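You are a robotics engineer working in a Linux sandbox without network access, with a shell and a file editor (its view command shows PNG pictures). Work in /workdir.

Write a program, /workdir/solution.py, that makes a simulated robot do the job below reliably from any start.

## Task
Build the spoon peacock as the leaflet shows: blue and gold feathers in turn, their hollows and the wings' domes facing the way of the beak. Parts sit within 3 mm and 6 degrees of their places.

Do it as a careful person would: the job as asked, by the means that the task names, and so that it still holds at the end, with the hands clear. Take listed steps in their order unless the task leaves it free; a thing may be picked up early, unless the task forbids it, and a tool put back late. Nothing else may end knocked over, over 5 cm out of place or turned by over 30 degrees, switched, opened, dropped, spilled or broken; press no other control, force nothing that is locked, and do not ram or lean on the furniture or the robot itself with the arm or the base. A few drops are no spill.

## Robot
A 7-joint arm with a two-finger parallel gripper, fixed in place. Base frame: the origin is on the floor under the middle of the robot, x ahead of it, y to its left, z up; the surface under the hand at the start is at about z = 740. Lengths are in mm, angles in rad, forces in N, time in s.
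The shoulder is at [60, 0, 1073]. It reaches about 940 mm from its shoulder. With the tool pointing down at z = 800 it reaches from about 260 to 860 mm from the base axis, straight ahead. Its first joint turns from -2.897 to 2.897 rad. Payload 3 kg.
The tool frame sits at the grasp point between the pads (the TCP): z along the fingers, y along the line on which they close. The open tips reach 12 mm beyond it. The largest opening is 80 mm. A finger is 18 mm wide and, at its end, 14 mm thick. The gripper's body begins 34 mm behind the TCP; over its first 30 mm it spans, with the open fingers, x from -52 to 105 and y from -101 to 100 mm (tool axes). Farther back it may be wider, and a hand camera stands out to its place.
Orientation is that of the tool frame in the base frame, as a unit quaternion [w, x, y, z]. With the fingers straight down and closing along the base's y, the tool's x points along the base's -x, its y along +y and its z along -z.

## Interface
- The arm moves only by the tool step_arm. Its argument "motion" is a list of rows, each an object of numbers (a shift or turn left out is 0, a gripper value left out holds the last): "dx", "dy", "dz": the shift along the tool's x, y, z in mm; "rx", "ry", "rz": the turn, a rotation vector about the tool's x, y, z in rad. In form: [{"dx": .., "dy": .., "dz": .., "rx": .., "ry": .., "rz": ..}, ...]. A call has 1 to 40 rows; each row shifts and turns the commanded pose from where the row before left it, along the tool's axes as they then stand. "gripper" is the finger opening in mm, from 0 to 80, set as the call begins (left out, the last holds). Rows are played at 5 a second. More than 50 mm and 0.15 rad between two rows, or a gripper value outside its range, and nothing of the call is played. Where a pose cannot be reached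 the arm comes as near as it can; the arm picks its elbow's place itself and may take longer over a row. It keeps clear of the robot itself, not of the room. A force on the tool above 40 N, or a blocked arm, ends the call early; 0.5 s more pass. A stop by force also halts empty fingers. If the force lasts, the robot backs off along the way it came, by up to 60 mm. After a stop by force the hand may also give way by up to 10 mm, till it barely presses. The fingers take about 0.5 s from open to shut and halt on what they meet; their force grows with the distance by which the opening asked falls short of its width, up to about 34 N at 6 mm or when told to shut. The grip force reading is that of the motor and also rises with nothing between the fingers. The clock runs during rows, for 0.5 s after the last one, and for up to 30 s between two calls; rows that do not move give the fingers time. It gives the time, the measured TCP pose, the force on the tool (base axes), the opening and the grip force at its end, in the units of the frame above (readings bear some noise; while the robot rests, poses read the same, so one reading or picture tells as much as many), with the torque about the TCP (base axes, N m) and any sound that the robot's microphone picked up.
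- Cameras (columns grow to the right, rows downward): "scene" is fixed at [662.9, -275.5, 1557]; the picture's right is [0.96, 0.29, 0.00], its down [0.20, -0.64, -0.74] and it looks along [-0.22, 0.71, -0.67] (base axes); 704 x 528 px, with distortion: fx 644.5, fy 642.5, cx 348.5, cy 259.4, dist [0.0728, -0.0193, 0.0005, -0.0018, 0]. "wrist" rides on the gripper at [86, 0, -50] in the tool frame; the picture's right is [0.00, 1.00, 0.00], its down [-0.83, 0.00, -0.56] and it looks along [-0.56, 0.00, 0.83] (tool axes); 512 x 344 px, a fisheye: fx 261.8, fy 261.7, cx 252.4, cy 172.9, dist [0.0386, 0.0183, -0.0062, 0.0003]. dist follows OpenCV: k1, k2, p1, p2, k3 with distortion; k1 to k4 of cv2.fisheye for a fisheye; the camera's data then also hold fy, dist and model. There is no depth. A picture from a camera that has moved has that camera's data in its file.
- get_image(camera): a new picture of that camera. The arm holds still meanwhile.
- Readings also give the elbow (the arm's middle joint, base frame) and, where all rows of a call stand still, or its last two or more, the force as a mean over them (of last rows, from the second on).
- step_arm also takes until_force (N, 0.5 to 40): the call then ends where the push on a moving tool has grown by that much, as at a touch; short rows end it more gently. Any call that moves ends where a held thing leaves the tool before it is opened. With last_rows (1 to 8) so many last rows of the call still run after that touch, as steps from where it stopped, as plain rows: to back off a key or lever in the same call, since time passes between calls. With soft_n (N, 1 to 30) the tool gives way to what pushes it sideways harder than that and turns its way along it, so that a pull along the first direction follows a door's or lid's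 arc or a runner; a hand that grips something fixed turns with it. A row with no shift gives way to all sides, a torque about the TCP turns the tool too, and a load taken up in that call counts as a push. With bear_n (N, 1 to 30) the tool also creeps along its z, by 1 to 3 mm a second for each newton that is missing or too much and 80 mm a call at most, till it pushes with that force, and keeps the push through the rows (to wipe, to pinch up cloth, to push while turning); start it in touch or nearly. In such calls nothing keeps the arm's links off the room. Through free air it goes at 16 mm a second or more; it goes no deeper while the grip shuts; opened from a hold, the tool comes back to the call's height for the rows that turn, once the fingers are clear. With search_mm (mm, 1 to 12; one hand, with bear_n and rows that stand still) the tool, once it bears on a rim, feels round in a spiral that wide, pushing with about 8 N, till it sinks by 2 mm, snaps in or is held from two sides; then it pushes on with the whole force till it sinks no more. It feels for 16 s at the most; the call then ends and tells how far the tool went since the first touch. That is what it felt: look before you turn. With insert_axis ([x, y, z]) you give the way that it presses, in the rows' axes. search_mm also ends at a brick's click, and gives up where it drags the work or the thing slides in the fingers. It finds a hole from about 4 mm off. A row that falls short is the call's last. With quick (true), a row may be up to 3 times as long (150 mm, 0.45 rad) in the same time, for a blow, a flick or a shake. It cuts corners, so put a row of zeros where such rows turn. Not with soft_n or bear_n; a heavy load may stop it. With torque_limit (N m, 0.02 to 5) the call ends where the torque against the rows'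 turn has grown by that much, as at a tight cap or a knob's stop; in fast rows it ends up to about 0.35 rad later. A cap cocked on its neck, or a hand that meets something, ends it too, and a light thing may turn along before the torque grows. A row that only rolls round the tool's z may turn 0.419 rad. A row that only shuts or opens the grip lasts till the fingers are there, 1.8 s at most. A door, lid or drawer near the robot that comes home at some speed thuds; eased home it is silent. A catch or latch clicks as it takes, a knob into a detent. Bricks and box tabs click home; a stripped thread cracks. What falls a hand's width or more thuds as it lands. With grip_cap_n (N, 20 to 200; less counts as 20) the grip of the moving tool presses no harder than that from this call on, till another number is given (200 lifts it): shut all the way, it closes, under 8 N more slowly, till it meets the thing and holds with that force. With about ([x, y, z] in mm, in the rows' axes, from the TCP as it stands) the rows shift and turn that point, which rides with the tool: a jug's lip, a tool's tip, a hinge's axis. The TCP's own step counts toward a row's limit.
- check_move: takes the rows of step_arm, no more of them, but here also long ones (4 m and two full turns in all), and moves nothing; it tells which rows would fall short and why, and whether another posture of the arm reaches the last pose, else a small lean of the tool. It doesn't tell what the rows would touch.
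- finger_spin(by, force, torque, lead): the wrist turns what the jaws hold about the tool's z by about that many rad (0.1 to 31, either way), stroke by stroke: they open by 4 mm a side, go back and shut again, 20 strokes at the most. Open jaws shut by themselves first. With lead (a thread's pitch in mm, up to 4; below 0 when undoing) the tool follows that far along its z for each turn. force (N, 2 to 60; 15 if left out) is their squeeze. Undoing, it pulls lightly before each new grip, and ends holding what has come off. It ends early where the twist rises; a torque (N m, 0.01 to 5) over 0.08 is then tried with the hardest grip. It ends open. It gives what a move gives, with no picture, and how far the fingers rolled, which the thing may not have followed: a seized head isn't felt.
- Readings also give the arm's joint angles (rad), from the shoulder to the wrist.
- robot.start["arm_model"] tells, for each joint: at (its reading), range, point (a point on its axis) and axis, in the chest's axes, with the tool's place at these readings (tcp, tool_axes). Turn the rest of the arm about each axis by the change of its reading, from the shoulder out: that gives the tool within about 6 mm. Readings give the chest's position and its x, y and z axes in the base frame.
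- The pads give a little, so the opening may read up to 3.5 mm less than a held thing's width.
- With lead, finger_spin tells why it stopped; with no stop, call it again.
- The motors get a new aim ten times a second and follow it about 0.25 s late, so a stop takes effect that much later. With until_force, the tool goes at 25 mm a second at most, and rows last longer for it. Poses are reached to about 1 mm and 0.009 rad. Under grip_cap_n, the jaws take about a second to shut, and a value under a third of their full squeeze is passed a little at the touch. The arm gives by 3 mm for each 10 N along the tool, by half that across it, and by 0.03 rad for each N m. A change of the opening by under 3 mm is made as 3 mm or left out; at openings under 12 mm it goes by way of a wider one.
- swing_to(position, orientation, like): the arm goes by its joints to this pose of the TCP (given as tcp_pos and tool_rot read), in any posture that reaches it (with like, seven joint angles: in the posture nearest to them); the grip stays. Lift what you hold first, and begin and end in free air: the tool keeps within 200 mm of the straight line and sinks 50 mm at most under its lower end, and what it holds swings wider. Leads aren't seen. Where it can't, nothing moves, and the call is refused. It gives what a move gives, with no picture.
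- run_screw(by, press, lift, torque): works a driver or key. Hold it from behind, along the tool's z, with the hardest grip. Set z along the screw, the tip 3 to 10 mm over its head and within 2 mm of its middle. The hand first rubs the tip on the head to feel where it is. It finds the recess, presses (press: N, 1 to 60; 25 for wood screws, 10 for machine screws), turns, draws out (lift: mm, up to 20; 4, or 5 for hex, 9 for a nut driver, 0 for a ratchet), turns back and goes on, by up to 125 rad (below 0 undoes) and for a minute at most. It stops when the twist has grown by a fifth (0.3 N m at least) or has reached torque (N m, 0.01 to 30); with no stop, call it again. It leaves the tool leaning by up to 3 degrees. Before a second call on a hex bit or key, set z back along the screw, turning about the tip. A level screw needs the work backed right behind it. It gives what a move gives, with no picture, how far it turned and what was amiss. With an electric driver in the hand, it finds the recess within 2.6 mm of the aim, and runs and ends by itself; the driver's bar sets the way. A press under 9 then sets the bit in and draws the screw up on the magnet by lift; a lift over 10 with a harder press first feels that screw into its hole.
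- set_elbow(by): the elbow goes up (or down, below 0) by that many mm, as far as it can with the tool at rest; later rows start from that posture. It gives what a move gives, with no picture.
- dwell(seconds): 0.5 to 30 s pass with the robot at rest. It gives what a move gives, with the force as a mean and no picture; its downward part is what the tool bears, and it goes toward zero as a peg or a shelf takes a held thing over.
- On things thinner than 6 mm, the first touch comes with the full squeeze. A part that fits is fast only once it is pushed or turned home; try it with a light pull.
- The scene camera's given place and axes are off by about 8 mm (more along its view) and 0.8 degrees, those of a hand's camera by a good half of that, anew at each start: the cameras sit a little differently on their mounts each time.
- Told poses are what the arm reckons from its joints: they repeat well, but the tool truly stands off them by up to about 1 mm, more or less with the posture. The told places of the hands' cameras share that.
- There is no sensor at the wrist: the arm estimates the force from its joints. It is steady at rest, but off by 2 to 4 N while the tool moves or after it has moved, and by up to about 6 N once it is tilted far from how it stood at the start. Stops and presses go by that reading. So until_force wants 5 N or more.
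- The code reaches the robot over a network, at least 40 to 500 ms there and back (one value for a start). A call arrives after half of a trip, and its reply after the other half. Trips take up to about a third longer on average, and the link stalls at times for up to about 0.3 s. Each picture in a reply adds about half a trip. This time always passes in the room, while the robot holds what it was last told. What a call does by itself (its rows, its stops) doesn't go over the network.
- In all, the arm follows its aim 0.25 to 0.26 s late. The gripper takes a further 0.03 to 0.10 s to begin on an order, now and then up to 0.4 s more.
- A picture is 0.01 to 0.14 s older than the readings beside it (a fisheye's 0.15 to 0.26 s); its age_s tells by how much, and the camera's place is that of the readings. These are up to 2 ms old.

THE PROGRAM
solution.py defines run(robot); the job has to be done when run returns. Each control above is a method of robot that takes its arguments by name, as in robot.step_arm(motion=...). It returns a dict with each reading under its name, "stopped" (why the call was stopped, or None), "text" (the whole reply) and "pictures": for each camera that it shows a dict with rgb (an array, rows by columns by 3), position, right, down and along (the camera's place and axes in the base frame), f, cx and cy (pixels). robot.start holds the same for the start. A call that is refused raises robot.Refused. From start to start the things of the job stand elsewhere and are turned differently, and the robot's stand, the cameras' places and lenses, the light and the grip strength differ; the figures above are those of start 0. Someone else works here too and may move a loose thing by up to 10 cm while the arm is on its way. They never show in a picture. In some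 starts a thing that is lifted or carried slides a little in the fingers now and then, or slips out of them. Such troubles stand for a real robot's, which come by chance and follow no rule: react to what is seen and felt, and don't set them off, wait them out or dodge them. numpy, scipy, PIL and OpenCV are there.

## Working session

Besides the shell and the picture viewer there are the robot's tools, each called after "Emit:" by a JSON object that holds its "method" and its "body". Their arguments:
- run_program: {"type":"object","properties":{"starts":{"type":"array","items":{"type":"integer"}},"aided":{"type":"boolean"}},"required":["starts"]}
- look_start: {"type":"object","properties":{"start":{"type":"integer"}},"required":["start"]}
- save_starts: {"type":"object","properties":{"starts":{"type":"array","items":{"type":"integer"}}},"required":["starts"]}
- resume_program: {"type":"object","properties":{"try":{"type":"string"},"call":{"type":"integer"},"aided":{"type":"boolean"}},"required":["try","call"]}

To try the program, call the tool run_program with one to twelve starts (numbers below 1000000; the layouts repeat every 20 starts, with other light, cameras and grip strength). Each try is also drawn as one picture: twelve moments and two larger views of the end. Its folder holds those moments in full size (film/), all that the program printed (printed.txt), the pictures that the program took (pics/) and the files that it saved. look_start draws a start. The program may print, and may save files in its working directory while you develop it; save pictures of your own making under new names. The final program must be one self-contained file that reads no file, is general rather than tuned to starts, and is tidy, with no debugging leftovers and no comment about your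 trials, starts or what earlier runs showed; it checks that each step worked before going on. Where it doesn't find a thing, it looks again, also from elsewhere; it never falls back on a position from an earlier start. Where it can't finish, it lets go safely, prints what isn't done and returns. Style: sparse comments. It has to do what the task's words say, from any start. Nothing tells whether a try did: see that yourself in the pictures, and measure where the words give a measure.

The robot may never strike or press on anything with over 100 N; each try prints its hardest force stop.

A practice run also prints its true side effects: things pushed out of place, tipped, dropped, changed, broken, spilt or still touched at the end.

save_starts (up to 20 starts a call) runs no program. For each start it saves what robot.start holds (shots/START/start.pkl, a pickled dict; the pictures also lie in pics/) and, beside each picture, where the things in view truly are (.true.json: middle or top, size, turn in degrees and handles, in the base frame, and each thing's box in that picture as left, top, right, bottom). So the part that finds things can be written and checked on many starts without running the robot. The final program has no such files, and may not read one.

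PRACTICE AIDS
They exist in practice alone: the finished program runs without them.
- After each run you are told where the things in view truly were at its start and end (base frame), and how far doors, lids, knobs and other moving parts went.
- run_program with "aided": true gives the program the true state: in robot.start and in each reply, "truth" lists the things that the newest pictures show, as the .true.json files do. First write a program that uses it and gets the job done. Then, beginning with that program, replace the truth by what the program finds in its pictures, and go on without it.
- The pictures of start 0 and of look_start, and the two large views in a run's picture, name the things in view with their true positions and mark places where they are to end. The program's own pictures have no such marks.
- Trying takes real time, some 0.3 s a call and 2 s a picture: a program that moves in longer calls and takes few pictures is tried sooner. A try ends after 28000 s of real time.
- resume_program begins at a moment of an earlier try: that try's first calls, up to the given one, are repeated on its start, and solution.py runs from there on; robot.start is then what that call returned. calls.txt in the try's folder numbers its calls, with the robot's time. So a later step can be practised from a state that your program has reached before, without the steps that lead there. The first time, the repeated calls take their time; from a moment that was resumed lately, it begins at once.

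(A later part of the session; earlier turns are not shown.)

```bash
cd /workdir && cat dev/dbg.py dev/run1.py dev/shots.py dev/fake.py build.py dev/t10.sh; ls dev; ls runs/022_start41
```

```text
import pickle, time, traceback, zlib
np.set_printoptions(precision=1,suppress=True,linewidth=220)
def rig(robot):
    j=Job(robot); a=j.arm; log=open('log.txt','w'); out=open('shots.pkl','wb'); st=dict(n=0,calls=0,truth=[],t0=time.time())
    pickle.dump(robot.start,out)
    def say(*x): print(f"{a.reading['time']:6.1f} c{st['calls']}",*x,file=log,flush=True)
    j.say=say; j.st=st
    for name in ('step_arm','get_image','set_elbow','dwell','swing_to'):
        def mk(f,name):
            def g(**k):
                r=f(**k); st['calls']+=1
                if r.get('truth'): st['truth']=r['truth']
                if name=='step_arm':
                    odd=[l for l in r['text'].split('\n') if 'sound' in l or 'heard' in l or 'out of reach' in l]
                    if r['stopped'] or odd: say('   !',r['stopped'],str(odd)[:200],'F',r['force'],'open',r['opening'])
                return r
            return g
        setattr(robot,name,mk(getattr(robot,name),name))
    look=j.eye.look
    def look2():
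        p=look(); p.n=st['n']; st['n']+=1
        pickle.dump(dict(data=p.lens,tool=p.tool,opening=p.opening,truth=st['truth'],mount=j.eye.mount,read={k:v for k,v in a.reading.items() if k!='pictures'},calls=st['calls'],
            things=[(t.name,t.pose,t.rides(a)) for t in j.room.things]),out); out.flush(); return p
    j.eye.look=look2
    fit=j.eye.fit
    def fit2(pictures,slacks,*x,**k):
        b={t:t.local for t in slacks}; r=fit(pictures,slacks,*x,**k)
        if len(pictures)<5 and not st.get('mute'): say('   fit',[getattr(p,'n','c') for p in pictures],*[f'{t.name} {s:.2f} {untwist(inv(b[t])@t.local)}' for t,s in zip(slacks,r)])
        return r
    j.eye.fit=fit2
    refit=j.refit
    def refit2(P,t,*x,**k):
        r=refit(P,t,*x,**k)
        if a.held is not None and len(P)==1 and isinstance(a.held,Part) and t is a.held.seat.owner: say('     at',a.held.offset(a.held.seat),'F',a.held.seat.pose[:3,:3].T@a.force)
        return r
    j.refit=refit2
    def truth(t):
        c=apply(t.pose,(t.shape.corners.min(0)+t.shape.corners.max(0))/2); T=[x for x in st['truth'] if t.name in x['name']]
        if not T: return ''
        x=min(T,key=lambda x:np.linalg.norm(c-x['centre'])); return f"truth {apply(inv(j.plinth.pose),x['centre'])} off {t.pose[:3,:3].T@(x['centre']-c)} tilt {x['tilt']} vs {np.degrees(np.arccos(t.pose[2,2].clip(-1,1))):.1f}"
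    j.truth=truth
    def wrap(o,name,after=None):
        f=getattr(o,name)
        def g(*x,**k):
            say(name,*[getattr(v,'name','') for v in x]); r=f(*x,**k)
            if after: after(r,*x)
            return r
        setattr(o,name,g)
    def state(p): return dict(parts=[(q.name,getattr(q.parent,'name',None),q.local) for q in j.parts])
    wrap(j,'survey'); wrap(j,'calibrate'); wrap(j,'find',lambda r,t,*x:say('  ',untwist(t.pose),truth(t)))
    wrap(j,'lay'); wrap(j,'press'); wrap(j,'withdraw')
    wrap(j,'set_plinth',lambda r:say('  ',untwist(j.plinth.pose)))
    wrap(j,'plan',lambda r,p:say('   grip',p.grips.index(r[0]),'to',getattr(r[1].owner,'name',None),untwist(r[1].local)))
    wrap(j,'take',lambda r,t,g:say('   open',a.opening,'err',untwist(t.local@g.pose),'q',np.array(a.reading['joint angles']),'F',a.force))
    wrap(j,'inspect',lambda r,p:say('  ',truth(p),'open',a.opening,'vs grip',untwist(p.local@st['grip'].pose)))
    creep=a.creep
    def creep2(goals,point=(0,0,0),**k):
        go=a.go; tr=[]
        def go2(g,**kk):
            r=go(g,**kk); G=goals[min(len(tr),len(goals)-1)]; tr.append(G[:3,:3].T@(apply(G,point)-apply(a.pose,point))); return r
        a.go=go2
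        try: r=creep(goals,point,**k)
        finally: del a.go
        say('   creep',*tr); return r
    a.creep=creep2
    def muted(name):
        f=getattr(j,name)
        def g(*x):
            st['mute']=1
            try: r=f(*x)
            finally: st['mute']=0
            say('   ',name,np.round(r,2)); return r
        setattr(j,name,g)
    muted('study'); muted('fit_held')
    travel=a.travel
    def travel2(goal):
        try: travel(goal)
        except Trouble as e:
            pickle.dump(dict(goal=goal,aim=a.aim,read={k:v for k,v in a.reading.items() if k!='pictures'},mount=j.eye.mount,things=[(t.name,t.pose,t.rides(a)) for t in j.room.things]),open(f"route{st['calls']}.pkl",'wb')); raise
        e=untwist(inv(a.aim)@a.pose)
        if np.linalg.norm(e[:3])>1.2: say('   drift',e)
    a.travel=travel2
    attempt=j.attempt
    def attempt2(step,*x):
        def step2(*x):
            try: step(*x)
            except Trouble as e: say('TROUBLE',type(e).__name__,e,[f.name for f in traceback.extract_tb(e.__traceback__) if f.name not in('g','step2')],a.pose[:3,3]); raise
        return attempt(step2,*x)
    j.attempt=attempt2
    take=j.take
    def take2(t,g): st['grip']=g; return take(t,g)
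    j.take=take2
    wrap(j,'insert',lambda r,p,pl,m:say('  ',untwist(inv(pl.pose)@p.pose),'q',np.array(a.reading['joint angles']),'F',a.force))
    wrap(j,'study',lambda r,t:say('  ',t.offset(t.place) if getattr(t,'place',None) else '',truth(t)))
    return j
def guarded(j,f):
    try: f()
    except Exception as e:
        j.say(traceback.format_exc()); print(traceback.format_exc()[-350:])
    print('seated',sum(j.seated(p) for p in j.parts),'real',round(time.time()-j.st['t0']),'pictures',j.st['n'])
def run(robot):
    j=rig(robot); a=j.arm; find=j.find
    def find2(part,pictures):
        try: find(part,pictures)
        except Trouble as e:
            j.say('NOT FOUND',part.name,e,[x for x in j.st['truth'] if part.name in x['name']])
            if part.kind in ('fan','body','neck'): raise ValueError('lost')
            part.stand(part.seat); j.room.things.append(part); raise Trouble('skipped')
    j.find=find2
    guarded(j,j.build)
from fake import *
import glob
class Run:
    def __init__(s,n):
        d=glob.glob(f'/workdir/runs/{n}*')[0]; f=open(d+'/shots.pkl','rb'); s.start=pickle.load(f); s.shots=[]
        while True:
            try: s.shots.append(pickle.load(f))
            except EOFError: break
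        s.room,s.arm,s.eye=setup(s.start)
    def pic(s,k):
        p=s.shots[k]; P=Picture(p['data'],p['tool'],p['opening']); P.n=k; return P
    def scene(s,k):
        p=s.shots[k]; s.arm.reading=p['read']; s.eye.mount=p['mount']; s.room.things[:]=[]
        for n,P,held in p['things']:
            t=Thing(n,S[n.split()[-1]],None,P)
            if held: t.rest_on(s.arm); s.held=t
            s.room.things.append(t)
    def get(s,n,at=None):
        at=s.arm.pose[:3,3] if at is None else at
        return min([t for t in s.room.things if n in t.name],key=lambda t:np.linalg.norm(apply(t.pose,t.shape.corners.mean(0))-at))
def crop(eye,p,things,centre,half=45,k=4,gain=1.3):
    im=draw(eye,p,things,k,gain); u,v=(p.project(apply(inv(p.tool@eye.mount),centre))*k).astype(int)
    im=cv2.copyMakeBorder(im,*[half*k*2]*4,cv2.BORDER_CONSTANT); u+=half*k*2; v+=half*k*2
    return im[v-half*k:v+half*k,u-half*k:u+half*k]
def comp(r,k,n=3):
    d=dict(r.shots[k]['data']); d['rgb']=np.max([r.shots[k+i]['data']['rgb'] for i in range(n)],axis=0); return Picture(d,r.shots[k]['tool'],r.shots[k]['opening'])
def restore(r,k):
    """Job with the things as they were believed to be at picture k."""
    rb=R(); rb.start=r.start; j=Job(rb); p=r.shots[k]; j.arm.reading=p['read']; j.arm.aim=j.arm.pose; j.eye.mount=p['mount']; j.eye.doubt=0
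    pool=[j.block,j.rack,j.plinth,j.leaflet]+list(j.parts)
    for n,P,held in p['things']:
        t=next(t for t in pool if t.name==n); pool.remove(t); t.parent=None; t.local=P; j.room.things.append(t)
        if held: t.rest_on(j.arm); j.arm.held=t
    for t in j.parts:
        if t.parent is None and t.place is not None and t in j.room.things:
            for pl in [q.seat for q in j.parts if q.kind==t.kind]+j.slots+[t.place]:
                if np.linalg.norm((pl.pose-t.pose)[:3,3])<5 and pl.pose[:3,0]@t.pose[:3,0]>0: t.place=pl; t.rest_on(pl.owner); t.rest=t.local; break
    return j
from lay import *
import time
np.set_printoptions(precision=2,suppress=True,linewidth=200)
S=make_shapes()
LYING=shift(z=4)@RESTS['neck'][0]
class R: pass
def setup(start):
    r=R(); r.start=start; room=Room(740.); arm=Arm(r,room); eye=Eye(r,arm,room); return room,arm,eye
def furnish():
    T={}
    def add(n,shape,parent=None,local=EYE): T[n]=Thing(n,S[shape],T.get(parent),local)
    for n in ('block','rack','plinth','leaflet','neck'): add(n,n)
    add('fan','fan','block',shift(45,70,50)); add('body','body','block',shift(-65,50,20)); add('crest','crest','block',shift(30,-70,4)@rx(1.5))
    for k,x in enumerate((20,70)): add(f'tube{k}','tube','block',shift(x,5,20))
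    for k,x in enumerate((-75,-20)): add(f'wing{k}','wing','block',shift(x,-70,4)@rx(2.5))
    for k,x in enumerate((-50,0,50)): add(f'gold{k}','feather','rack',shift(x,-40.4,4)@rx(-3.15))
    for k,x in enumerate((-75,-25,25,75)): add(f'blue{k}','feather','rack',shift(x,39.6,4)@rx(-3.15))
    return T
def true_poses(truth):
    g=lambda n:[t for t in truth if t['name']==n]
    out={}
    if g('peacock plinth'): t=g('peacock plinth')[0]; out['plinth']=shift(*t['centre'][:2],740)@rz(t['yaw'])
    if len(g('leg tube'))==2:
        out['block']=shift(*np.mean([t['centre'][:2] for t in g('leg tube')],0),740)@rz(g('peacock body')[0]['yaw'])@shift(-45,-5)
    if len(g('blue feather'))==4:
        out['rack']=shift(*np.mean([t['centre'][:2] for t in g('blue feather')],0),740)@rz(g('blue feather')[0]['yaw'])@shift(0,-45)
    if g('peacock neck'): t=g('peacock neck')[0]; out['neck']=shift(*t['centre'])@rz(t['yaw'])
    return out
def draw(eye,p,things,k=2,gain=1.):
    im=cv2.resize(np.clip(p.rgb[...,::-1]*gain,0,255).astype(np.uint8),None,fx=k,fy=k,interpolation=cv2.INTER_CUBIC)
    for t in things:
        s=Sighting(eye,p,t)
        for u,v in (s.pixels+.5)*k: im[int(v),int(u)]=(0,255,0)
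    return im
def sheet(ims,cols,path):
    ims=list(ims)
    while len(ims)%cols: ims.append(np.zeros_like(ims[0]))
    cv2.imwrite(path,np.vstack([np.hstack(ims[k:k+cols]) for k in range(0,len(ims),cols)]))
def label(im,t):
    im=np.ascontiguousarray(im); cv2.putText(im,str(t),(3,14),0,0.45,(0,255,255),1,cv2.LINE_AA); return im
def lookat(start):
    c=start['pictures']['scene']; return c['position']+c['along']*(740-c['position'][2])/c['along'][2]
import glob,sys
core=''.join(open(f).read() for f in sorted(glob.glob('/workdir/src/*.py')))
open('/workdir/dev/core.py','w').write(core)
if len(sys.argv)>1:
    extra=''.join('\n\n'+open(f).read() for f in sys.argv[1:] if f!='final')
    open('/workdir/solution.py','w').write(core+extra)
cd /workdir; python build.py; cd dev; (timeout 550 python t10.py 0 1 2 3 4 5 6 7 8 9 >a.txt & timeout 550 python t10.py 10 11 12 13 14 15 16 17 18 19 > b.txt; wait); cat a.txt b.txt
__pycache__
a.txt
b.txt
ba11.py
ba11b.py
base.py
body.py
cal11.pkl
cal11b.pkl
core.py
dbg.py
ed.py
exp.py
exp1.py
exp2.py
exphead.py
fake.py
fitneck.py
l10.py
lay.py
run1.py
shapefit.py
sheet.py
shots.py
survey.py
survey2.py
t1.py
t10.py
t10.sh
t11.py
t12.py
t13.py
t14.py
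t15.py
t16.py
t17.py
t18.py
t19.py
t2.py
t20.py
t21.py
t22.py
t23.py
t24.py
t25.py
t26.py
t3.py
t4.py
t5.py
t6.py
t7.py
t8.py
t9.py
vis.py
w0.pkl
w3.pkl
w31.pkl
w36.pkl
w39.pkl
w9.pkl
worlds.pkl
worlds.py
calls.txt
film
film.png
log.txt
pics
printed.txt
route596.pkl
shots.pkl
solution.py
```

```bash
cd /workdir && grep -n "TROUBLE" runs/022_start41/log.txt | cut -c1-200 | head -20; grep -n "take tube" runs/022_start41/log.txt | head; awk '/take tube/{c++} c>=1' runs/022_start41/log.txt | head -70 | cut -c1-260
```

```text
261: 559.1 c345 TROUBLE Trouble the tube did not go in ['advance', 'insert'] [552.4 -83.5 866.8]
277: 585.2 c364 TROUBLE Trouble the tube did not go in ['advance', 'insert'] [553.6 -83.8 867.6]
292: 607.0 c379 TROUBLE Trouble the tube did not go in ['advance', 'insert'] [550.2 -84.4 867.9]
335: 682.8 c434 TROUBLE Trouble the tube did not go in ['advance', 'insert'] [ 553.1 -108.   866.2]
351: 708.4 c450 TROUBLE Trouble the tube did not go in ['advance', 'insert'] [ 552.  -107.8  866.2]
366: 734.0 c466 TROUBLE Trouble the tube did not go in ['advance', 'insert'] [ 550.5 -108.2  867.3]
478: 934.7 c596 TROUBLE Moved the arm was stopped on its way ['advance', 'lay', 'travel2', 'travel'] [ 493.1 -356.4  836.3]
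481: 967.0 c611 TROUBLE Trouble no place before the leaflet is in reach ['advance', 'inspect'] [ 437.9 -543.9 1139.9]
483: 967.0 c611 TROUBLE Trouble no place before the leaflet is in reach ['advance', 'inspect'] [ 437.9 -543.9 1139.9]
485: 967.0 c611 TROUBLE Trouble no place before the leaflet is in reach ['advance', 'inspect'] [ 437.9 -543.9 1139.9]
487: 967.0 c611 TROUBLE Trouble no place before the leaflet is in reach ['advance', 'inspect'] [ 437.9 -543.9 1139.9]
489: 967.0 c611 TROUBLE Trouble no place before the leaflet is in reach ['advance', 'inspect'] [ 437.9 -543.9 1139.9]
491: 967.0 c611 TROUBLE Trouble no place before the leaflet is in reach ['advance', 'inspect'] [ 437.9 -543.9 1139.9]
493: 967.0 c611 TROUBLE Trouble no place before the leaflet is in reach ['advance', 'inspect'] [ 437.9 -543.9 1139.9]
495: 967.0 c611 TROUBLE Trouble no place before the leaflet is in reach ['advance', 'inspect'] [ 437.9 -543.9 1139.9]
497: 967.0 c611 TROUBLE Trouble no place before the leaflet is in reach ['advance', 'inspect'] [ 437.9 -543.9 1139.9]
499: 967.0 c611 TROUBLE Trouble no place before the leaflet is in reach ['advance', 'inspect'] [ 437.9 -543.9 1139.9]
501: 967.0 c611 TROUBLE Trouble no place before the leaflet is in reach ['advance', 'inspect'] [ 437.9 -543.9 1139.9]
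503: 967.0 c611 TROUBLE Trouble no place before the leaflet is in reach ['advance', 'inspect'] [ 437.9 -543.9 1139.9]
505: 967.0 c611 TROUBLE Trouble no place before the leaflet is in reach ['advance', 'inspect'] [ 437.9 -543.9 1139.9]
239: 524.9 c321 take tube 
313: 644.6 c406 take tube 
 524.9 c321 take tube 
 529.0 c323    fit [116] block 0.82 [-0.7 -0.1  0.3 -0.   0.  -0. ] tube 0.60 [ 0.   0.1  0.1  0.   0.1 -0. ]
 531.8 c325    fit [116, 117] block 0.75 [ 0.4 -0.1  0.  -0.  -0.   0. ] tube 0.53 [-0.   0.2  0.1  0.2  0.1 -0. ]
 535.0 c327    creep [0.2 0.2 0.3] [-0.3  0.2  0.1]
 536.4 c328    open 11.0 err [-0.2  0.   0.1 -0.   0.1 -0. ] q [-0.1  0.6 -0.5  2.1  1.2  0.6 -2. ] F [ 0.9 -1.   3.1]
 538.0 c330    fit [118] block 0.82 [ 0.  0.  0. -0.  0.  0.]
 538.0 c330 inspect tube
 545.6 c336     fit_held 4
 545.6 c336    fit ['c'] tube 0.67 [ 0.  -0.1  0.  -0.   0.  -0. ]
 545.6 c336    truth [ 89.8 170.7 219.3] off [ 0.9 -2.   0.5] tilt 20 vs 19.8 open 11.0 vs grip [-1.7 -0.1  1.7 -0.2  0.2  0. ]
 545.6 c336 plan tube
 545.6 c336    grip 15 to plinth [-12. -16.  28.   0.   0.   0.]
 545.6 c336 insert tube  
 552.0 c338    fit [122] plinth 0.56 [-0.6  1.2  0.1 -0.  -0.  -0.2]
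 552.0 c338      at [ 0.1 -1.  80.1 -0.2  0.3  0.4] F [ 1.4  0.1 -0.7]
 552.0 c338     fit_held 0
 553.8 c340    fit [122, 123] plinth 0.53 [ 0.5 -1.5  0.3  0.1  0.   0.2]
 556.2 c342    creep [-0.3  0.1 -0.5] [-0.1  0.3 -0. ]
 556.2 c343    ! stopped in row 4: the force on the tool changed by as much as was asked; the commanded pose now lies on the row's line, as far along as the tool got [] F [0.6, -0.1, 2.5] open 11.0
 557.5 c344    fit [124] plinth 0.53 [ 0.1  0.3  0.   0.1  0.  -0.1]
 557.5 c344      at [-0.  -0.4 52.4 -0.2 -0.1 -0.2] F [0.1 0.6 2.5]
 557.5 c344 withdraw tube 
 559.1 c345 TROUBLE Trouble the tube did not go in ['advance', 'insert'] [552.4 -83.5 866.8]
 559.1 c345 inspect tube
 568.2 c351     fit_held 0
 568.2 c351    truth [-169.9  143.5  169.4] off [ 1.1 -1.9  0.5] tilt 20 vs 19.6 open 11.0 vs grip [-1.7 -0.1  1.8 -0.4  0.1  0.1]
 568.2 c351 plan tube
 568.2 c351    grip 15 to plinth [-12. -16.  28.   0.   0.   0.]
 568.2 c351 insert tube  
 574.0 c353    fit [128] plinth 0.58 [-0.3 -0.   0.1  0.   0.   0.1]
 574.0 c353      at [-0.3  0.2 79.1 -0.2  0.3 -0.3] F [ 2.1 -2.   0.7]
 574.0 c353     fit_held 0
 576.0 c355    fit [128, 129] plinth 0.56 [0.2 0.1 0.  0.  0.  0. ]
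 582.3 c361    creep [ 0.1 -0.3  0.6] [ 0.2 -0.5  0.2] [ 0.2 -0.5  0.2] [-0.4  0.6  0.5] [-0.8  0.5 -0.5] [ 0.1 -0.3  0.3]
 582.3 c362    ! stopped in row 4: the force on the tool changed by as much as was asked; the commanded pose now lies on the row's line, as far along as the tool got [] F [-1.0, -1.3, 0.7] open 11.0
 583.6 c363    fit [130] plinth 0.52 [ 0.5 -0.1 -0.   0.1 -0.  -0. ]
 583.6 c363      at [-0.7  0.9 52.2  0.1  0.3 -0.4] F [ 1.3 -1.   0.7]
 583.6 c363 withdraw tube 
 585.2 c364 TROUBLE Trouble the tube did not go in ['advance', 'insert'] [553.6 -83.8 867.6]
 585.2 c364 inspect tube
 594.1 c370     fit_held 0
 594.1 c370    truth [-170.1  144.2  169.8] off [ 1.4 -1.5  1.1] tilt 20 vs 19.4 open 11.0 vs grip [-1.6 -0.1  1.6 -0.3  0.   0. ]
 594.1 c370 plan tube
 594.1 c370    grip 15 to plinth [-12. -16.  28.   0.   0.   0.]
 594.1 c370 insert tube  
 600.0 c372    fit [134] plinth 0.58 [-0.1  0.1  0.2  0.   0.  -0.1]
 600.0 c372      at [ 1.1 -2.8 81.  -0.1 -0.1 -0. ] F [1.4 0.4 2. ]
 601.6 c374    fit [134, 135] plinth 0.57 [-0.1  0.1 -0.1  0.   0.   0. ]
 604.0 c376    creep [0.5 0.1 0.9] [ 0.  -0.2 -0.3]
 604.0 c377    ! stopped in row 4: the force on the tool changed by as much as was asked; the commanded pose now lies on the row's line, as far along as the tool got [] F [-0.2, 0.5, 2.3] open 11.0
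 605.4 c378    fit [136] plinth 0.53 [-0.1  0.  -0.3  0.  -0.  -0.1]
 605.4 c378      at [ 0.1 -0.  50.8 -0.3 -0.1 -0. ] F [-0.5 -0.2  2.3]
 605.4 c378 withdraw tube 
 607.0 c379 TROUBLE Trouble the tube did not go in ['advance', 'insert'] [550.2 -84.4 867.9]
 607.0 c379 inspect tube
 615.9 c385     fit_held 0
 615.9 c385    truth [-170.1  143.9  169.7] off [ 0.5 -1.2  0.5] tilt 20 vs 19.5 open 11.0 vs grip [-1.2 -0.1  0.8 -0.4  0.3  0.1]
 615.9 c385 plan tube
 615.9 c385    grip 15 to plinth [-12. -16.  28.   0.   0.   0.]
 615.9 c385 insert tube  
 622.6 c387    fit [140] plinth 0.57 [ 0.2 -0.1  0.3  0.   0.   0.2]
 622.6 c387      at [-0.8  2.7 78.1 -0.1  0.2 -0.1] F [1.9 3.7 0.1]
 624.3 c389    fit [140, 141] plinth 0.57 [-0.1  0.1  0.   0.   0.  -0.1]
 630.6 c395    creep [-0.5 -0.3  0.3] [ 0.5  0.2 -0. ] [ 0.4  0.2 -0.1] [-0.4 -0.4  0.2] [-0.4 -0.4  0.2] [ 0.6  0.1 -0.3]
 632.0 c397    fit [142] plinth 0.53 [-0.2  0.1 -0.1  0.  -0.   0.1]
 632.0 c397      at [ 0.2  0.  45.  -0.1  0.2 -0.1] F [ 1.5 -1.3  1.8]
 633.8 c399    fit [143] plinth 0.49 [-0.   0.7  0.1 -0.  -0.   0.1]
 633.8 c399      at [ 0.4 -0.9 36.8 -0.1  0.2 -0.2] F [ 2.3 -0.4  1.1]
 637.8 c402    [0. 0. 0. 0. 0. 0.] q [ 0.9  0.3 -1.   2.5  1.2  0.4 -1.5] F [ 0.4 -1.9  1.2]
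 637.8 c402 study tube
```

View /workdir/runs/022_start41/film.png

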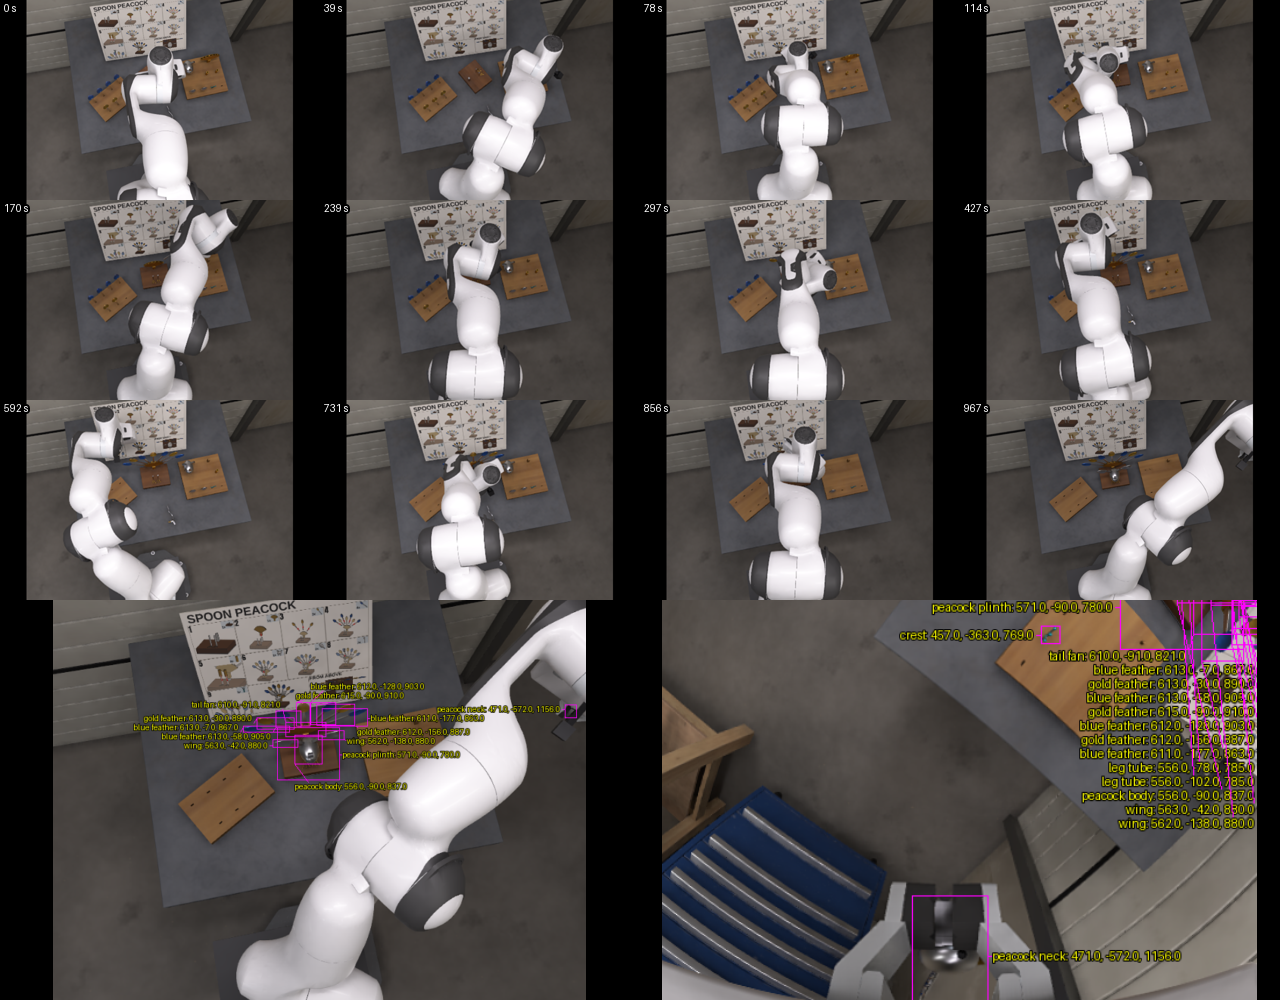

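```bash
cd /workdir && for s in 40 41 42 43 44 45 46 47 48 49 50 52; do echo "== $s"; grep -E -A3 "inspect (tube|body|wing|neck|crest|fan)" runs/022_start$s/log.txt | grep -E "inspect|fit_held|truth" | sed -E 's/truth \[[^]]*\]//' | awk '{$1="";$2=""; printf "%s", $0; if ($0 ~ /vs grip/) printf "\n"}' | cut -c1-170 | head -12; done
```

```text
== 40
  inspect fan  fit_held 0  off [ 1.3 0.3 -1.1] tilt 16 vs 16.3 open 7.4 vs grip [ 0.1 0.2 -0.1 0.1 -0.3 0. ]
  inspect tube  fit_held 0  off [ 0.2 -0.1 -0.7] tilt 9 vs 8.8 open 11.3 vs grip [-0.6 0.2 0.1 -0.1 -0.4 0. ]
  inspect tube  fit_held 0  off [ 0.2 -0.4 -0.2] tilt 10 vs 8.8 open 10.9 vs grip [-0.6 0.2 0.5 0.1 -0.7 0. ]
  inspect tube  fit_held 0  off [ 0.9 -0.7 -1.2] tilt 10 vs 9.1 open 11.3 vs grip [-0.4 0.2 0.6 0.6 -0.1 -0. ]
  inspect body  fit_held 4  off [ 0.1 -2.3 -0.1] tilt 5 vs 5.9 open 12.5 vs grip [-3.5 0.2 0.7 0.4 1.6 0.5]
  inspect body  fit_held 0  off [-1.1 -5.5 -1.7] tilt 9 vs 5.3 open 12.5 vs grip [-4. 0.2 1.1 1.3 0.9 0.9]
== 41
  inspect fan  fit_held 0  off [ 0.7 -0.8 -0.1] tilt 31 vs 31.2 open 7.6 vs grip [-0.3 0.1 0.4 0.1 -0.4 0.1]
  inspect tube  fit_held 4  off [ 0.9 -2. 0.5] tilt 20 vs 19.8 open 11.0 vs grip [-1.7 -0.1 1.7 -0.2 0.2 0. ]
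  inspect tube  fit_held 0  off [ 1.1 -1.9 0.5] tilt 20 vs 19.6 open 11.0 vs grip [-1.7 -0.1 1.8 -0.4 0.1 0.1]
  inspect tube  fit_held 0  off [ 1.4 -1.5 1.1] tilt 20 vs 19.4 open 11.0 vs grip [-1.6 -0.1 1.6 -0.3 0. 0. ]
  inspect tube  fit_held 0  off [ 0.5 -1.2 0.5] tilt 20 vs 19.5 open 11.0 vs grip [-1.2 -0.1 0.8 -0.4 0.3 0.1]
  inspect tube  fit_held 8  off [ 0.8 -1.8 0.6] tilt 20 vs 19.7 open 11.0 vs grip [-1.7 -0.1 1.2 -0.5 0.2 0. ]
  inspect tube  fit_held 0  off [ 1.1 -1.8 0.9] tilt 20 vs 19.6 open 11.0 vs grip [-1.6 -0.1 1. -0.4 0.1 0. ]
  inspect tube  fit_held 0  off [ 0.3 -1.1 0.3] tilt 20 vs 20.0 open 11.0 vs grip [-1.4 -0.1 0.6 -0.3 0.4 0. ]
  inspect tube  fit_held 0  off [ 0.8 -1.4 0.2] tilt 20 vs 19.9 open 11.0 vs grip [-1.4 -0.1 0.5 -0.4 0.5 0. ]
  inspect body  fit_held 4  off [ 0.4 -1.2 0.4] tilt 5 vs 5.3 open 12.4 vs grip [-1.1 0.1 0.9 0.5 0.8 0.9]
  inspect wing  fit_held 8  off [-0.4 -2.5 -0.7] tilt 29 vs 31.8 open 34.4 vs grip [-2.2 0.1 1.2 0.1 2.1 -0.1]
  inspect wing  fit_held 4  off [ 0.7 -1.9 -0.1] tilt 29 vs 31.8 open 34.4 vs grip [-2.4 0.2 1.7 0.6 2.5 -0.4]
== 42
  inspect fan  fit_held 0  off [0.9 0.6 0.3] tilt 31 vs 30.9 open 7.6 vs grip [-0.2 0.2 0.3 0. -0.1 0. ]
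== 43
  inspect fan  fit_held 0  off [ 0.2 0. -0.2] tilt 30 vs 30.4 open 7.7 vs grip [ 0.2 0.3 0.3 0.1 -0.3 0. ]
  inspect tube  fit_held 0  off [ 0.7 0.4 -0.1] tilt 10 vs 9.3 open 11.4 vs grip [ 0. 0.2 0.4 -0.6 -0.5 0. ]
  inspect tube  fit_held 0  off [ 0.5 -0.6 -0.1] tilt 10 vs 9.5 open 11.4 vs grip [-0.3 0.2 -0. 0. -0.3 -0. ]
  inspect body  fit_held 0  off [ 0.6 -0. 0.8] tilt 15 vs 14.9 open 12.4 vs grip [ 0.3 0.3 -0.4 0.7 0.1 0.2]
  inspect wing  fit_held 0  off [ 0.8 -0.3 0. ] tilt 15 vs 15.5 open 34.7 vs grip [-0.2 0.3 -0.2 0.3 0.7 -0.2]
  inspect wing  fit_held 0  off [ 0. -0. -0.4] tilt 7 vs 7.5 open 34.2 vs grip [-0.1 0.3 -0.1 0.1 0.7 0. ]
  inspect neck  TROUBLE Trouble no place before the leaflet is in reach ['advance', 'inspect'] [750.7 253.1 782.8]  inspect neck  TROUBLE Trouble no place before the leaf
== 44
  inspect fan  fit_held 0  off [ 0.4 0.8 -0. ] tilt 31 vs 30.7 open 7.5 vs grip [-0.4 0.1 0.2 0.1 -0.1 -0. ]
  inspect tube  fit_held 0  off [ 0.2 0.2 -0.5] tilt 10 vs 9.2 open 11.2 vs grip [-0.4 0.1 0.2 -0.5 -0.3 0. ]
  inspect tube  fit_held 0  off [-0.2 0.3 -0.5] tilt 9 vs 9.0 open 11.2 vs grip [-0.4 0. 0.2 0.1 -0.4 -0. ]
  inspect body  fit_held 0  off [ 0.1 -0. -0.6] tilt 14 vs 14.6 open 12.5 vs grip [ 0.1 0.2 -0.6 0.4 0.2 0.2]
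  inspect wing  fit_held 0  off [ 0.3 -0.3 0.1] tilt 21 vs 21.8 open 34.2 vs grip [-0.6 0.3 0. 1.3 0.2 -0.3]
  inspect wing  fit_held 4  inspect wing  fit_held 0  off [ 0.2 0.7 -0.1] tilt 24 vs 27.1 open 34.5 vs grip [-0.7 0.2 -0. 0.2 2.5 -0.7]
  inspect neck  TROUBLE Trouble no clear way was found ['advance', 'inspect', 'travel2', 'travel', 'route'] [335.6 322.2 785.3]  inspect neck  TROUBLE Trouble no clear wa
== 45
  inspect fan  fit_held 0  off [ 0.3 1.3 -1.1] tilt 30 vs 30.3 open 7.6 vs grip [ 0.2 0.3 -0.4 0.1 0.3 0. ]
  inspect tube  fit_held 0  off [ 1.5 0. -1.2] tilt 9 vs 8.9 open 11.1 vs grip [ 0. 0.3 0.1 -0.1 -0.5 0. ]
  inspect tube  fit_held 4  off [ 0.6 -1.9 -0.5] tilt 9 vs 9.5 open 11.1 vs grip [-1.5 0.3 0.8 0.6 0.1 -0. ]
  inspect body  fit_held 4  off [ 1.1 -3.2 -1.9] tilt 8 vs 5.2 open 12.3 vs grip [-1.8 0.3 0.6 0.2 0.8 0.6]
  inspect body  fit_held 4  off [-0.5 -5.1 -3.9] tilt 17 vs 6.7 open 12.3 vs grip [-0. 0.4 2.6 1.8 1.9 1.1]
== 46
  inspect fan  fit_held 0  off [ 0.5 -0.7 -1.4] tilt 31 vs 31.1 open 7.6 vs grip [ 0.1 -0.1 -0.1 0.1 -0.3 0.1]
  inspect tube  fit_held 0  off [-0.7 -0.5 -0.7] tilt 9 vs 9.1 open 11.2 vs grip [-0.7 -0.2 0.6 -0.2 -0.2 -0. ]
  inspect tube  fit_held 4  off [-1.4 -1.6 0.4] tilt 20 vs 19.1 open 11.2 vs grip [-1.4 -0.3 1. -0.5 -0.1 0. ]
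  inspect tube  fit_held 0  off [-1.3 -0.9 -0.7] tilt 20 vs 19.5 open 11.2 vs grip [-1.3 -0.4 0.6 -0.4 0.4 -0. ]
  inspect tube  fit_held 0  off [-1.2 -0.9 0. ] tilt 20 vs 19.7 open 11.2 vs grip [-1.2 -0.3 0.5 0. 0.5 -0.1]
  inspect tube  fit_held 0  off [ 0. -0.3 -1.1] tilt 18 vs 20.0 open 10.8 vs grip [-0.1 -0.4 2.3 -0.7 0.6 -0. ]
  inspect tube  fit_held 0  off [ 0.2 -0.5 -0.5] tilt 7 vs 5.2 open 10.8 vs grip [ 0.3 -0.4 2.1 -0.7 1. -0. ]
  inspect tube  fit_held 0  off [-0.2 0.6 -1. ] tilt 7 vs 5.4 open 10.8 vs grip [ 0.4 -0.4 1.9 -0.7 1.4 0. ]
  inspect tube  fit_held 0  off [-0.4 -0.3 0.4] tilt 14 vs 5.9 open 11.2 vs grip [ 0.7 -0.3 1. -0.6 1.7 0.1]
  inspect tube  fit_held 0  off [-0.9 -0.2 -0.2] tilt 14 vs 6.3 open 11.2 vs grip [ 0.9 -0.2 0.7 -0.3 1.9 0.1]
  inspect tube  fit_held 0  off [-0. -0.7 -0.7] tilt 15 vs 6.5 open 11.2 vs grip [ 1. -0.2 0.6 -0.3 2.1 0.1]
  inspect tube  fit_held 4  off [-0. 0.6 -0. ] tilt 14 vs 7.0 open 10.8 vs grip [ 1.2 -0.4 1.8 -0.5 2.4 0.2]
== 47
  inspect fan  fit_held 0  off [ 1.2 -0.7 0.4] tilt 60 vs 59.9 open 7.5 vs grip [-0.8 0.2 0.4 0.1 0. -0. ]
  inspect tube  fit_held 0  off [ 0.6 -0.6 -1.1] tilt 20 vs 20.3 open 11.1 vs grip [-0.3 0.2 0.2 0. -0. -0. ]
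  inspect tube  fit_held 0  off [ 0.4 -0.5 -0.7] tilt 10 vs 10.3 open 11.1 vs grip [-0.7 0.3 0.1 0.1 -0.1 0. ]
  inspect body  fit_held 0  off [-0.4 -0.5 -1. ] tilt 10 vs 10.4 open 12.3 vs grip [-0.1 0.2 -0.3 0.2 0. 0.2]
  inspect wing  TROUBLE Slipped the wing slipped out of the fingers ['advance', 'inspect', 'travel2', 'travel', 'play'] [675. 615.9 968.9]
== 48
  inspect fan  fit_held 0  off [0.6 0.5 0.1] tilt 30 vs 30.2 open 7.6 vs grip [-0.4 0.3 0.1 0. 0.1 0.1]
  inspect tube  fit_held 0  off [0.4 0.5 0. ] tilt 10 vs 10.6 open 11.2 vs grip [ 0.1 0.3 0. 0.1 -0.3 -0. ]
  inspect tube  fit_held 0  off [ 0.4 0.5 -0.1] tilt 10 vs 10.0 open 11.2 vs grip [-0. 0.3 -0.1 0.2 0.1 -0. ]
== 49
  inspect fan  fit_held 0  off [ 0.3 -0.1 -0.8] tilt 31 vs 30.8 open 7.7 vs grip [-0.4 0.1 0.6 0. -0.2 -0.2]
  inspect tube  fit_held 0  off [-0.2 -0.3 -0.7] tilt 11 vs 11.3 open 11.4 vs grip [-0.3 0.2 0.5 0.1 -0.4 -0. ]
  inspect tube  fit_held 0  off [ 0.5 0. -0.8] tilt 20 vs 20.9 open 11.4 vs grip [-0.3 0.1 -0.2 0.6 -0.2 -0. ]
  inspect tube  fit_held 0  off [-0.2 0.5 0.8] tilt 120 vs 120.0 open 10.9 vs grip [ 0.2 0.1 -0.6 0. 0.1 -0.1]
  inspect body  fit_held 0  off [ 0.2 0.1 -0.4] tilt 15 vs 15.3 open 12.5 vs grip [ 0.4 0.1 -0.3 0.3 -0.1 0.2]
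  inspect body  fit_held 0  off [ 0. 0.2 -0.2] tilt 16 vs 15.5 open 12.5 vs grip [ 0.2 0.1 -0.6 0.1 -0.7 0.1]
  inspect wing  fit_held 0  off [-0.5 -0.2 -0.7] tilt 0 vs 1.0 open 34.4 vs grip [-0.2 0.3 -0.1 0.7 0.7 -0.1]
  inspect wing  fit_held 4  off [-0.4 -0.3 -1. ] tilt 2 vs 2.2 open 34.2 vs grip [-0.9 0.3 0.7 1.5 2.2 1.2]
  inspect neck  fit_held 0  off [ 4.1 0.5 -0.9] tilt 114 vs 117.7 open 5.9 vs grip [-0.7 0.7 -1. -0.4 -0. 0.2]
  inspect neck  TROUBLE Trouble no clear way was found ['advance', 'inspect', 'travel2', 'travel', 'route'] [ 429.5 -340.1 886.9]  inspect neck  TROUBLE Trouble no clear 
== 50
  inspect fan  fit_held 0  off [ 1.8 1.3 -1. ] tilt 16 vs 15.9 open 7.7 vs grip [-0.2 0.4 -0. 0. -0.3 0.4]
  inspect tube  fit_held 0  off [ 0.4 -1.1 2.2] tilt 31 vs 29.5 open 11.1 vs grip [ 0. 0.3 1.7 -0.5 -0.2 0.1]
  inspect tube  fit_held 0  off [ 0.8 -1.5 2.4] tilt 31 vs 29.5 open 11.1 vs grip [-0.2 0.3 1.9 -0.4 -0.2 0.1]
  inspect tube  fit_held 0  off [ 1. -0.5 2.1] tilt 30 vs 29.2 open 11.1 vs grip [-0.3 0.3 2. -0.4 -0.2 0.1]
  inspect tube  fit_held 0  off [ 0.2 -1.3 2.7] tilt 30 vs 29.1 open 11.1 vs grip [-0.4 0.3 2.1 -0.4 -0.3 0.1]
  inspect tube  fit_held 0  off [ 0.8 -1.9 2.4] tilt 30 vs 29.1 open 11.1 vs grip [-0.4 0.3 2.1 -0.4 -0.3 0.1]
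  inspect tube  fit_held 0  off [ 0.4 -1.4 2.4] tilt 30 vs 29.1 open 11.1 vs grip [-0.4 0.3 2.1 -0.4 -0.3 0.1]
  inspect tube  fit_held 0  off [ 1. -0.6 1.9] tilt 31 vs 29.4 open 11.1 vs grip [-0.4 0.3 2.1 -0.4 -0.3 0.1]
  inspect tube  fit_held 0  off [ 0.9 -1.1 1.9] tilt 31 vs 29.4 open 11.1 vs grip [-0.4 0.3 2.1 -0.3 -0.3 0. ]
  inspect tube  fit_held 0  off [ 0.3 -1.5 1.9] tilt 31 vs 29.3 open 11.1 vs grip [-0.4 0.3 2.1 -0.4 -0.3 0.1]
  inspect tube  fit_held 0  off [-0. -1.2 2.7] tilt 30 vs 29.1 open 11.1 vs grip [-0.4 0.3 2.1 -0.3 -0.3 0. ]
  inspect tube  fit_held 0  off [ 0.2 -0.7 2.6] tilt 31 vs 29.2 open 11.1 vs grip [-0.5 0.3 2.2 -0.5 -0.3 0.1]
== 52
  inspect fan  fit_held 0  off [ 0.2 0.7 -0.4] tilt 31 vs 30.5 open 7.7 vs grip [-0.4 0.4 0.2 0.1 -0.2 -0. ]
```

```bash
cd /workdir && ls runs/022_start*/route*.pkl; cat dev/t22.py | head -40; for s in 44 46 49 50 48 52 43; do echo "== $s"; grep TROUBLE runs/022_start$s/log.txt | cut -c1-190 | awk '!s[$2$5$6$7$8]++' | head -14; done
```

```text
runs/022_start41/route596.pkl
runs/022_start42/route155.pkl
runs/022_start44/route479.pkl
runs/022_start44/route516.pkl
runs/022_start45/route266.pkl
runs/022_start46/route592.pkl
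runs/022_start47/route429.pkl
runs/022_start49/route150.pkl
runs/022_start49/route269.pkl
runs/022_start49/route324.pkl
runs/022_start49/route740.pkl
runs/022_start50/route351.pkl
runs/022_start50/route357.pkl
runs/022_start50/route363.pkl
runs/022_start50/route369.pkl
runs/022_start50/route375.pkl
runs/022_start50/route381.pkl
runs/022_start50/route387.pkl
runs/022_start50/route393.pkl
runs/022_start50/route399.pkl
runs/022_start50/route405.pkl
runs/022_start50/route411.pkl
runs/022_start50/route417.pkl
runs/022_start50/route423.pkl
runs/022_start50/route429.pkl
from shots import *
class Stop(Exception): pass
def why(j,goal):
    self=j.arm
    cloud, load = self.room.cloud(self.carried()), self.load()
    ends = [self.way_out(pose, cloud, load) for pose in (self.aim, goal)]
    gaps = self.room.clearance(ends, self.opening, cloud, load=load)
    q_goal, room = self.chain.postures([goal])
    print('q now',np.array(self.reading['joint angles']),'goal',q_goal,room,'gaps',gaps,[e[:3,3] for e in ends])
    seeds,rm = self.chain.solve(np.array(ends), np.array([self.reading["joint angles"], q_goal[0]])); print(rm)
    for height in min(pose[2, 3] for pose in ends) + np.array([0, 30, 60, 100, 140, 190, 240, 300, 370]):
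        tops = np.array([raised(pose, max(0, height - pose[2, 3])) for pose in ends])
        q, room = self.chain.solve(tops, seeds)
        n = int(np.abs(q[1] - q[0]).max() / 0.04) + 2
        poses, _, joints = self.chain.forward(np.linspace(q[0], q[1], n))
        across = self.room.clearance(poses, self.opening, cloud, joints, load)
        print(round(height),room,n,across.argmin(),across.min().round(1),[self.room.clearance(line(pose, top, 10, 5), self.opening, cloud, load=load).min().round(1) for pose, top in zip(ends, tops)])
def trial(n,f):
    r=Run(n); j=restore(r,len(r.shots)-1)
    def travel(goal):
        try: j.arm.route(goal); print('ok')
        except Trouble: why(j,goal)
        raise Stop
    j.arm.travel=travel
    try: f(j,r)
    except Stop: pass
trial('021_start42',lambda j,r:j.inspect(j.arm.held))
def f(j,r):
    p=j.arm.held
    for ang in (-54,54):
        try: j.insert(p,Place(j.parts[0],ry(ang)@shift(z=34),20))
        except Stop: pass
trial('021_start48',f)
def f(j,r):
    j.room.things[:]=[t for t in j.room.things]; pics=[r.pic(k) for k in range(7)]; j.find_neck(pics)
trial('021_start50',f)
== 44
 785.3 c479 TROUBLE Trouble no clear way was found ['advance', 'insert', 'travel2', 'travel', 'route'] [540.9 703.8 993.6]
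 841.4 c516 TROUBLE Trouble no clear way was found ['advance', 'inspect', 'travel2', 'travel', 'route'] [335.6 322.2 785.3]
== 46
 807.0 c390 TROUBLE Trouble the tube did not go in ['advance', 'insert'] [498.8 460.9 866.8]
 836.4 c405 TROUBLE Trouble the tube did not go in ['advance', 'insert'] [498.  460.7 866.8]
 866.1 c420 TROUBLE Trouble the tube did not go in ['advance', 'insert'] [496.1 459.5 867. ]
 901.8 c439 TROUBLE Trouble the tube did not go in ['advance', 'insert'] [500.9 460.1 868.3]
 932.4 c455 TROUBLE Trouble the tube did not go in ['advance', 'insert'] [494.4 459.  871.4]
 968.1 c474 TROUBLE Trouble the tube did not go in ['advance', 'insert'] [504.3 461.4 866.9]
1003.8 c493 TROUBLE Trouble the tube did not go in ['advance', 'insert'] [500.4 461.  867.9]
1034.0 c508 TROUBLE Trouble the tube did not go in ['advance', 'insert'] [501.4 461.3 867.5]
1064.3 c523 TROUBLE Trouble the tube did not go in ['advance', 'insert'] [497.9 459.8 868.9]
1099.8 c542 TROUBLE Trouble the tube did not go in ['advance', 'insert'] [502.4 462.1 867.7]
1145.3 c567 TROUBLE Trouble the tube is not where it was put ['advance'] [495.  382.6 854.6]
1203.1 c592 TROUBLE Trouble no clear way was found ['advance', 'insert', 'travel2', 'travel', 'route'] [668.  516.1 999.2]
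== 49
 265.7 c150 TROUBLE Slipped the gold feather slipped out of the fingers ['advance', 'inspect', 'travel2', 'travel', 'play'] [ 675.1 -185.2 1032.4]
 466.4 c269 TROUBLE Slipped the blue feather slipped out of the fingers ['advance', 'inspect', 'travel2', 'travel', 'play'] [ 398.9  161.8 1000.1]
 558.9 c324 TROUBLE Slipped the tube slipped out of the fingers ['advance', 'insert', 'travel2', 'travel', 'play'] [ 707.1 -185.3 1070.8]
 584.3 c340 TROUBLE Moved the fingers did not get hold of the tube ['advance', 'pick', 'take2', 'take'] [ 633.2 -188.8  793.3]
 688.0 c386 TROUBLE Moved the fingers did not get hold of the tube ['advance', 'pick', 'take2', 'take'] [ 623.5 -205.3  790.6]
 793.2 c433 TROUBLE Moved the fingers did not get hold of the tube ['advance', 'pick', 'take2', 'take'] [ 626.  -205.3  789.4]
 886.9 c475 TROUBLE Moved the fingers did not get hold of the tube ['advance', 'pick', 'take2', 'take'] [ 632.  -202.9  792.6]
 982.7 c518 TROUBLE Moved the fingers did not get hold of the tube ['advance', 'pick', 'take2', 'take'] [ 641.9 -184.8  793.1]
1223.0 c628 TROUBLE Trouble the body did not go in ['advance', 'insert'] [588.9 122.4 899.5]
1411.0 c740 TROUBLE Trouble the neck seems to have slid in the fingers ['advance', 'insert'] [ 429.5 -340.1  886.9]
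1411.0 c740 TROUBLE Trouble no clear way was found ['advance', 'inspect', 'travel2', 'travel', 'route'] [ 429.5 -340.1  886.9]
== 50
 200.0 c114 TROUBLE Trouble the gold feather did not go in ['advance', 'insert'] [452.9 373.4 961.3]
 562.7 c351 TROUBLE Trouble no clear way was found ['advance', 'insert', 'travel2', 'travel', 'route'] [453.5 615.7 921.1]
 567.0 c357 TROUBLE Trouble no clear way was found ['advance', 'insert', 'travel2', 'travel', 'route'] [454.3 615.9 923. ]
 571.2 c363 TROUBLE Trouble no clear way was found ['advance', 'insert', 'travel2', 'travel', 'route'] [454.5 615.5 923.8]
 575.5 c369 TROUBLE Trouble no clear way was found ['advance', 'insert', 'travel2', 'travel', 'route'] [454.3 614.9 924.1]
 579.9 c375 TROUBLE Trouble no clear way was found ['advance', 'insert', 'travel2', 'travel', 'route'] [454.5 615.7 924. ]
 584.2 c381 TROUBLE Trouble no clear way was found ['advance', 'insert', 'travel2', 'travel', 'route'] [454.4 615.2 924.3]
 588.5 c387 TROUBLE Trouble no clear way was found ['advance', 'insert', 'travel2', 'travel', 'route'] [454.6 615.7 924. ]
 592.8 c393 TROUBLE Trouble no clear way was found ['advance', 'insert', 'travel2', 'travel', 'route'] [454.  614.8 923.8]
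 597.1 c399 TROUBLE Trouble no clear way was found ['advance', 'insert', 'travel2', 'travel', 'route'] [454.6 615.4 923.7]
 601.5 c405 TROUBLE Trouble no clear way was found ['advance', 'insert', 'travel2', 'travel', 'route'] [454.3 614.6 924.2]
 605.8 c411 TROUBLE Trouble no clear way was found ['advance', 'insert', 'travel2', 'travel', 'route'] [453.8 614.7 923.5]
 610.0 c417 TROUBLE Trouble no clear way was found ['advance', 'insert', 'travel2', 'travel', 'route'] [453.8 615.1 924.3]
 614.3 c423 TROUBLE Trouble no clear way was found ['advance', 'insert', 'travel2', 'travel', 'route'] [454.7 615.1 924.3]
== 48
 764.9 c398 TROUBLE Trouble no grip suits the body ['advance', 'plan'] [573.7 330.2 864.5]
== 52
 333.3 c185 TROUBLE Trouble no grip suits the blue feather ['advance', 'plan'] [ 481.8  -37.9 1015.5]
== 43
 907.0 c518 TROUBLE Moved the fingers did not get hold of the neck ['advance', 'pick', 'take2', 'take'] [792.4 251.  794.6]
 974.8 c550 TROUBLE Trouble no place before the leaflet is in reach ['advance', 'inspect'] [750.7 253.1 782.8]
```

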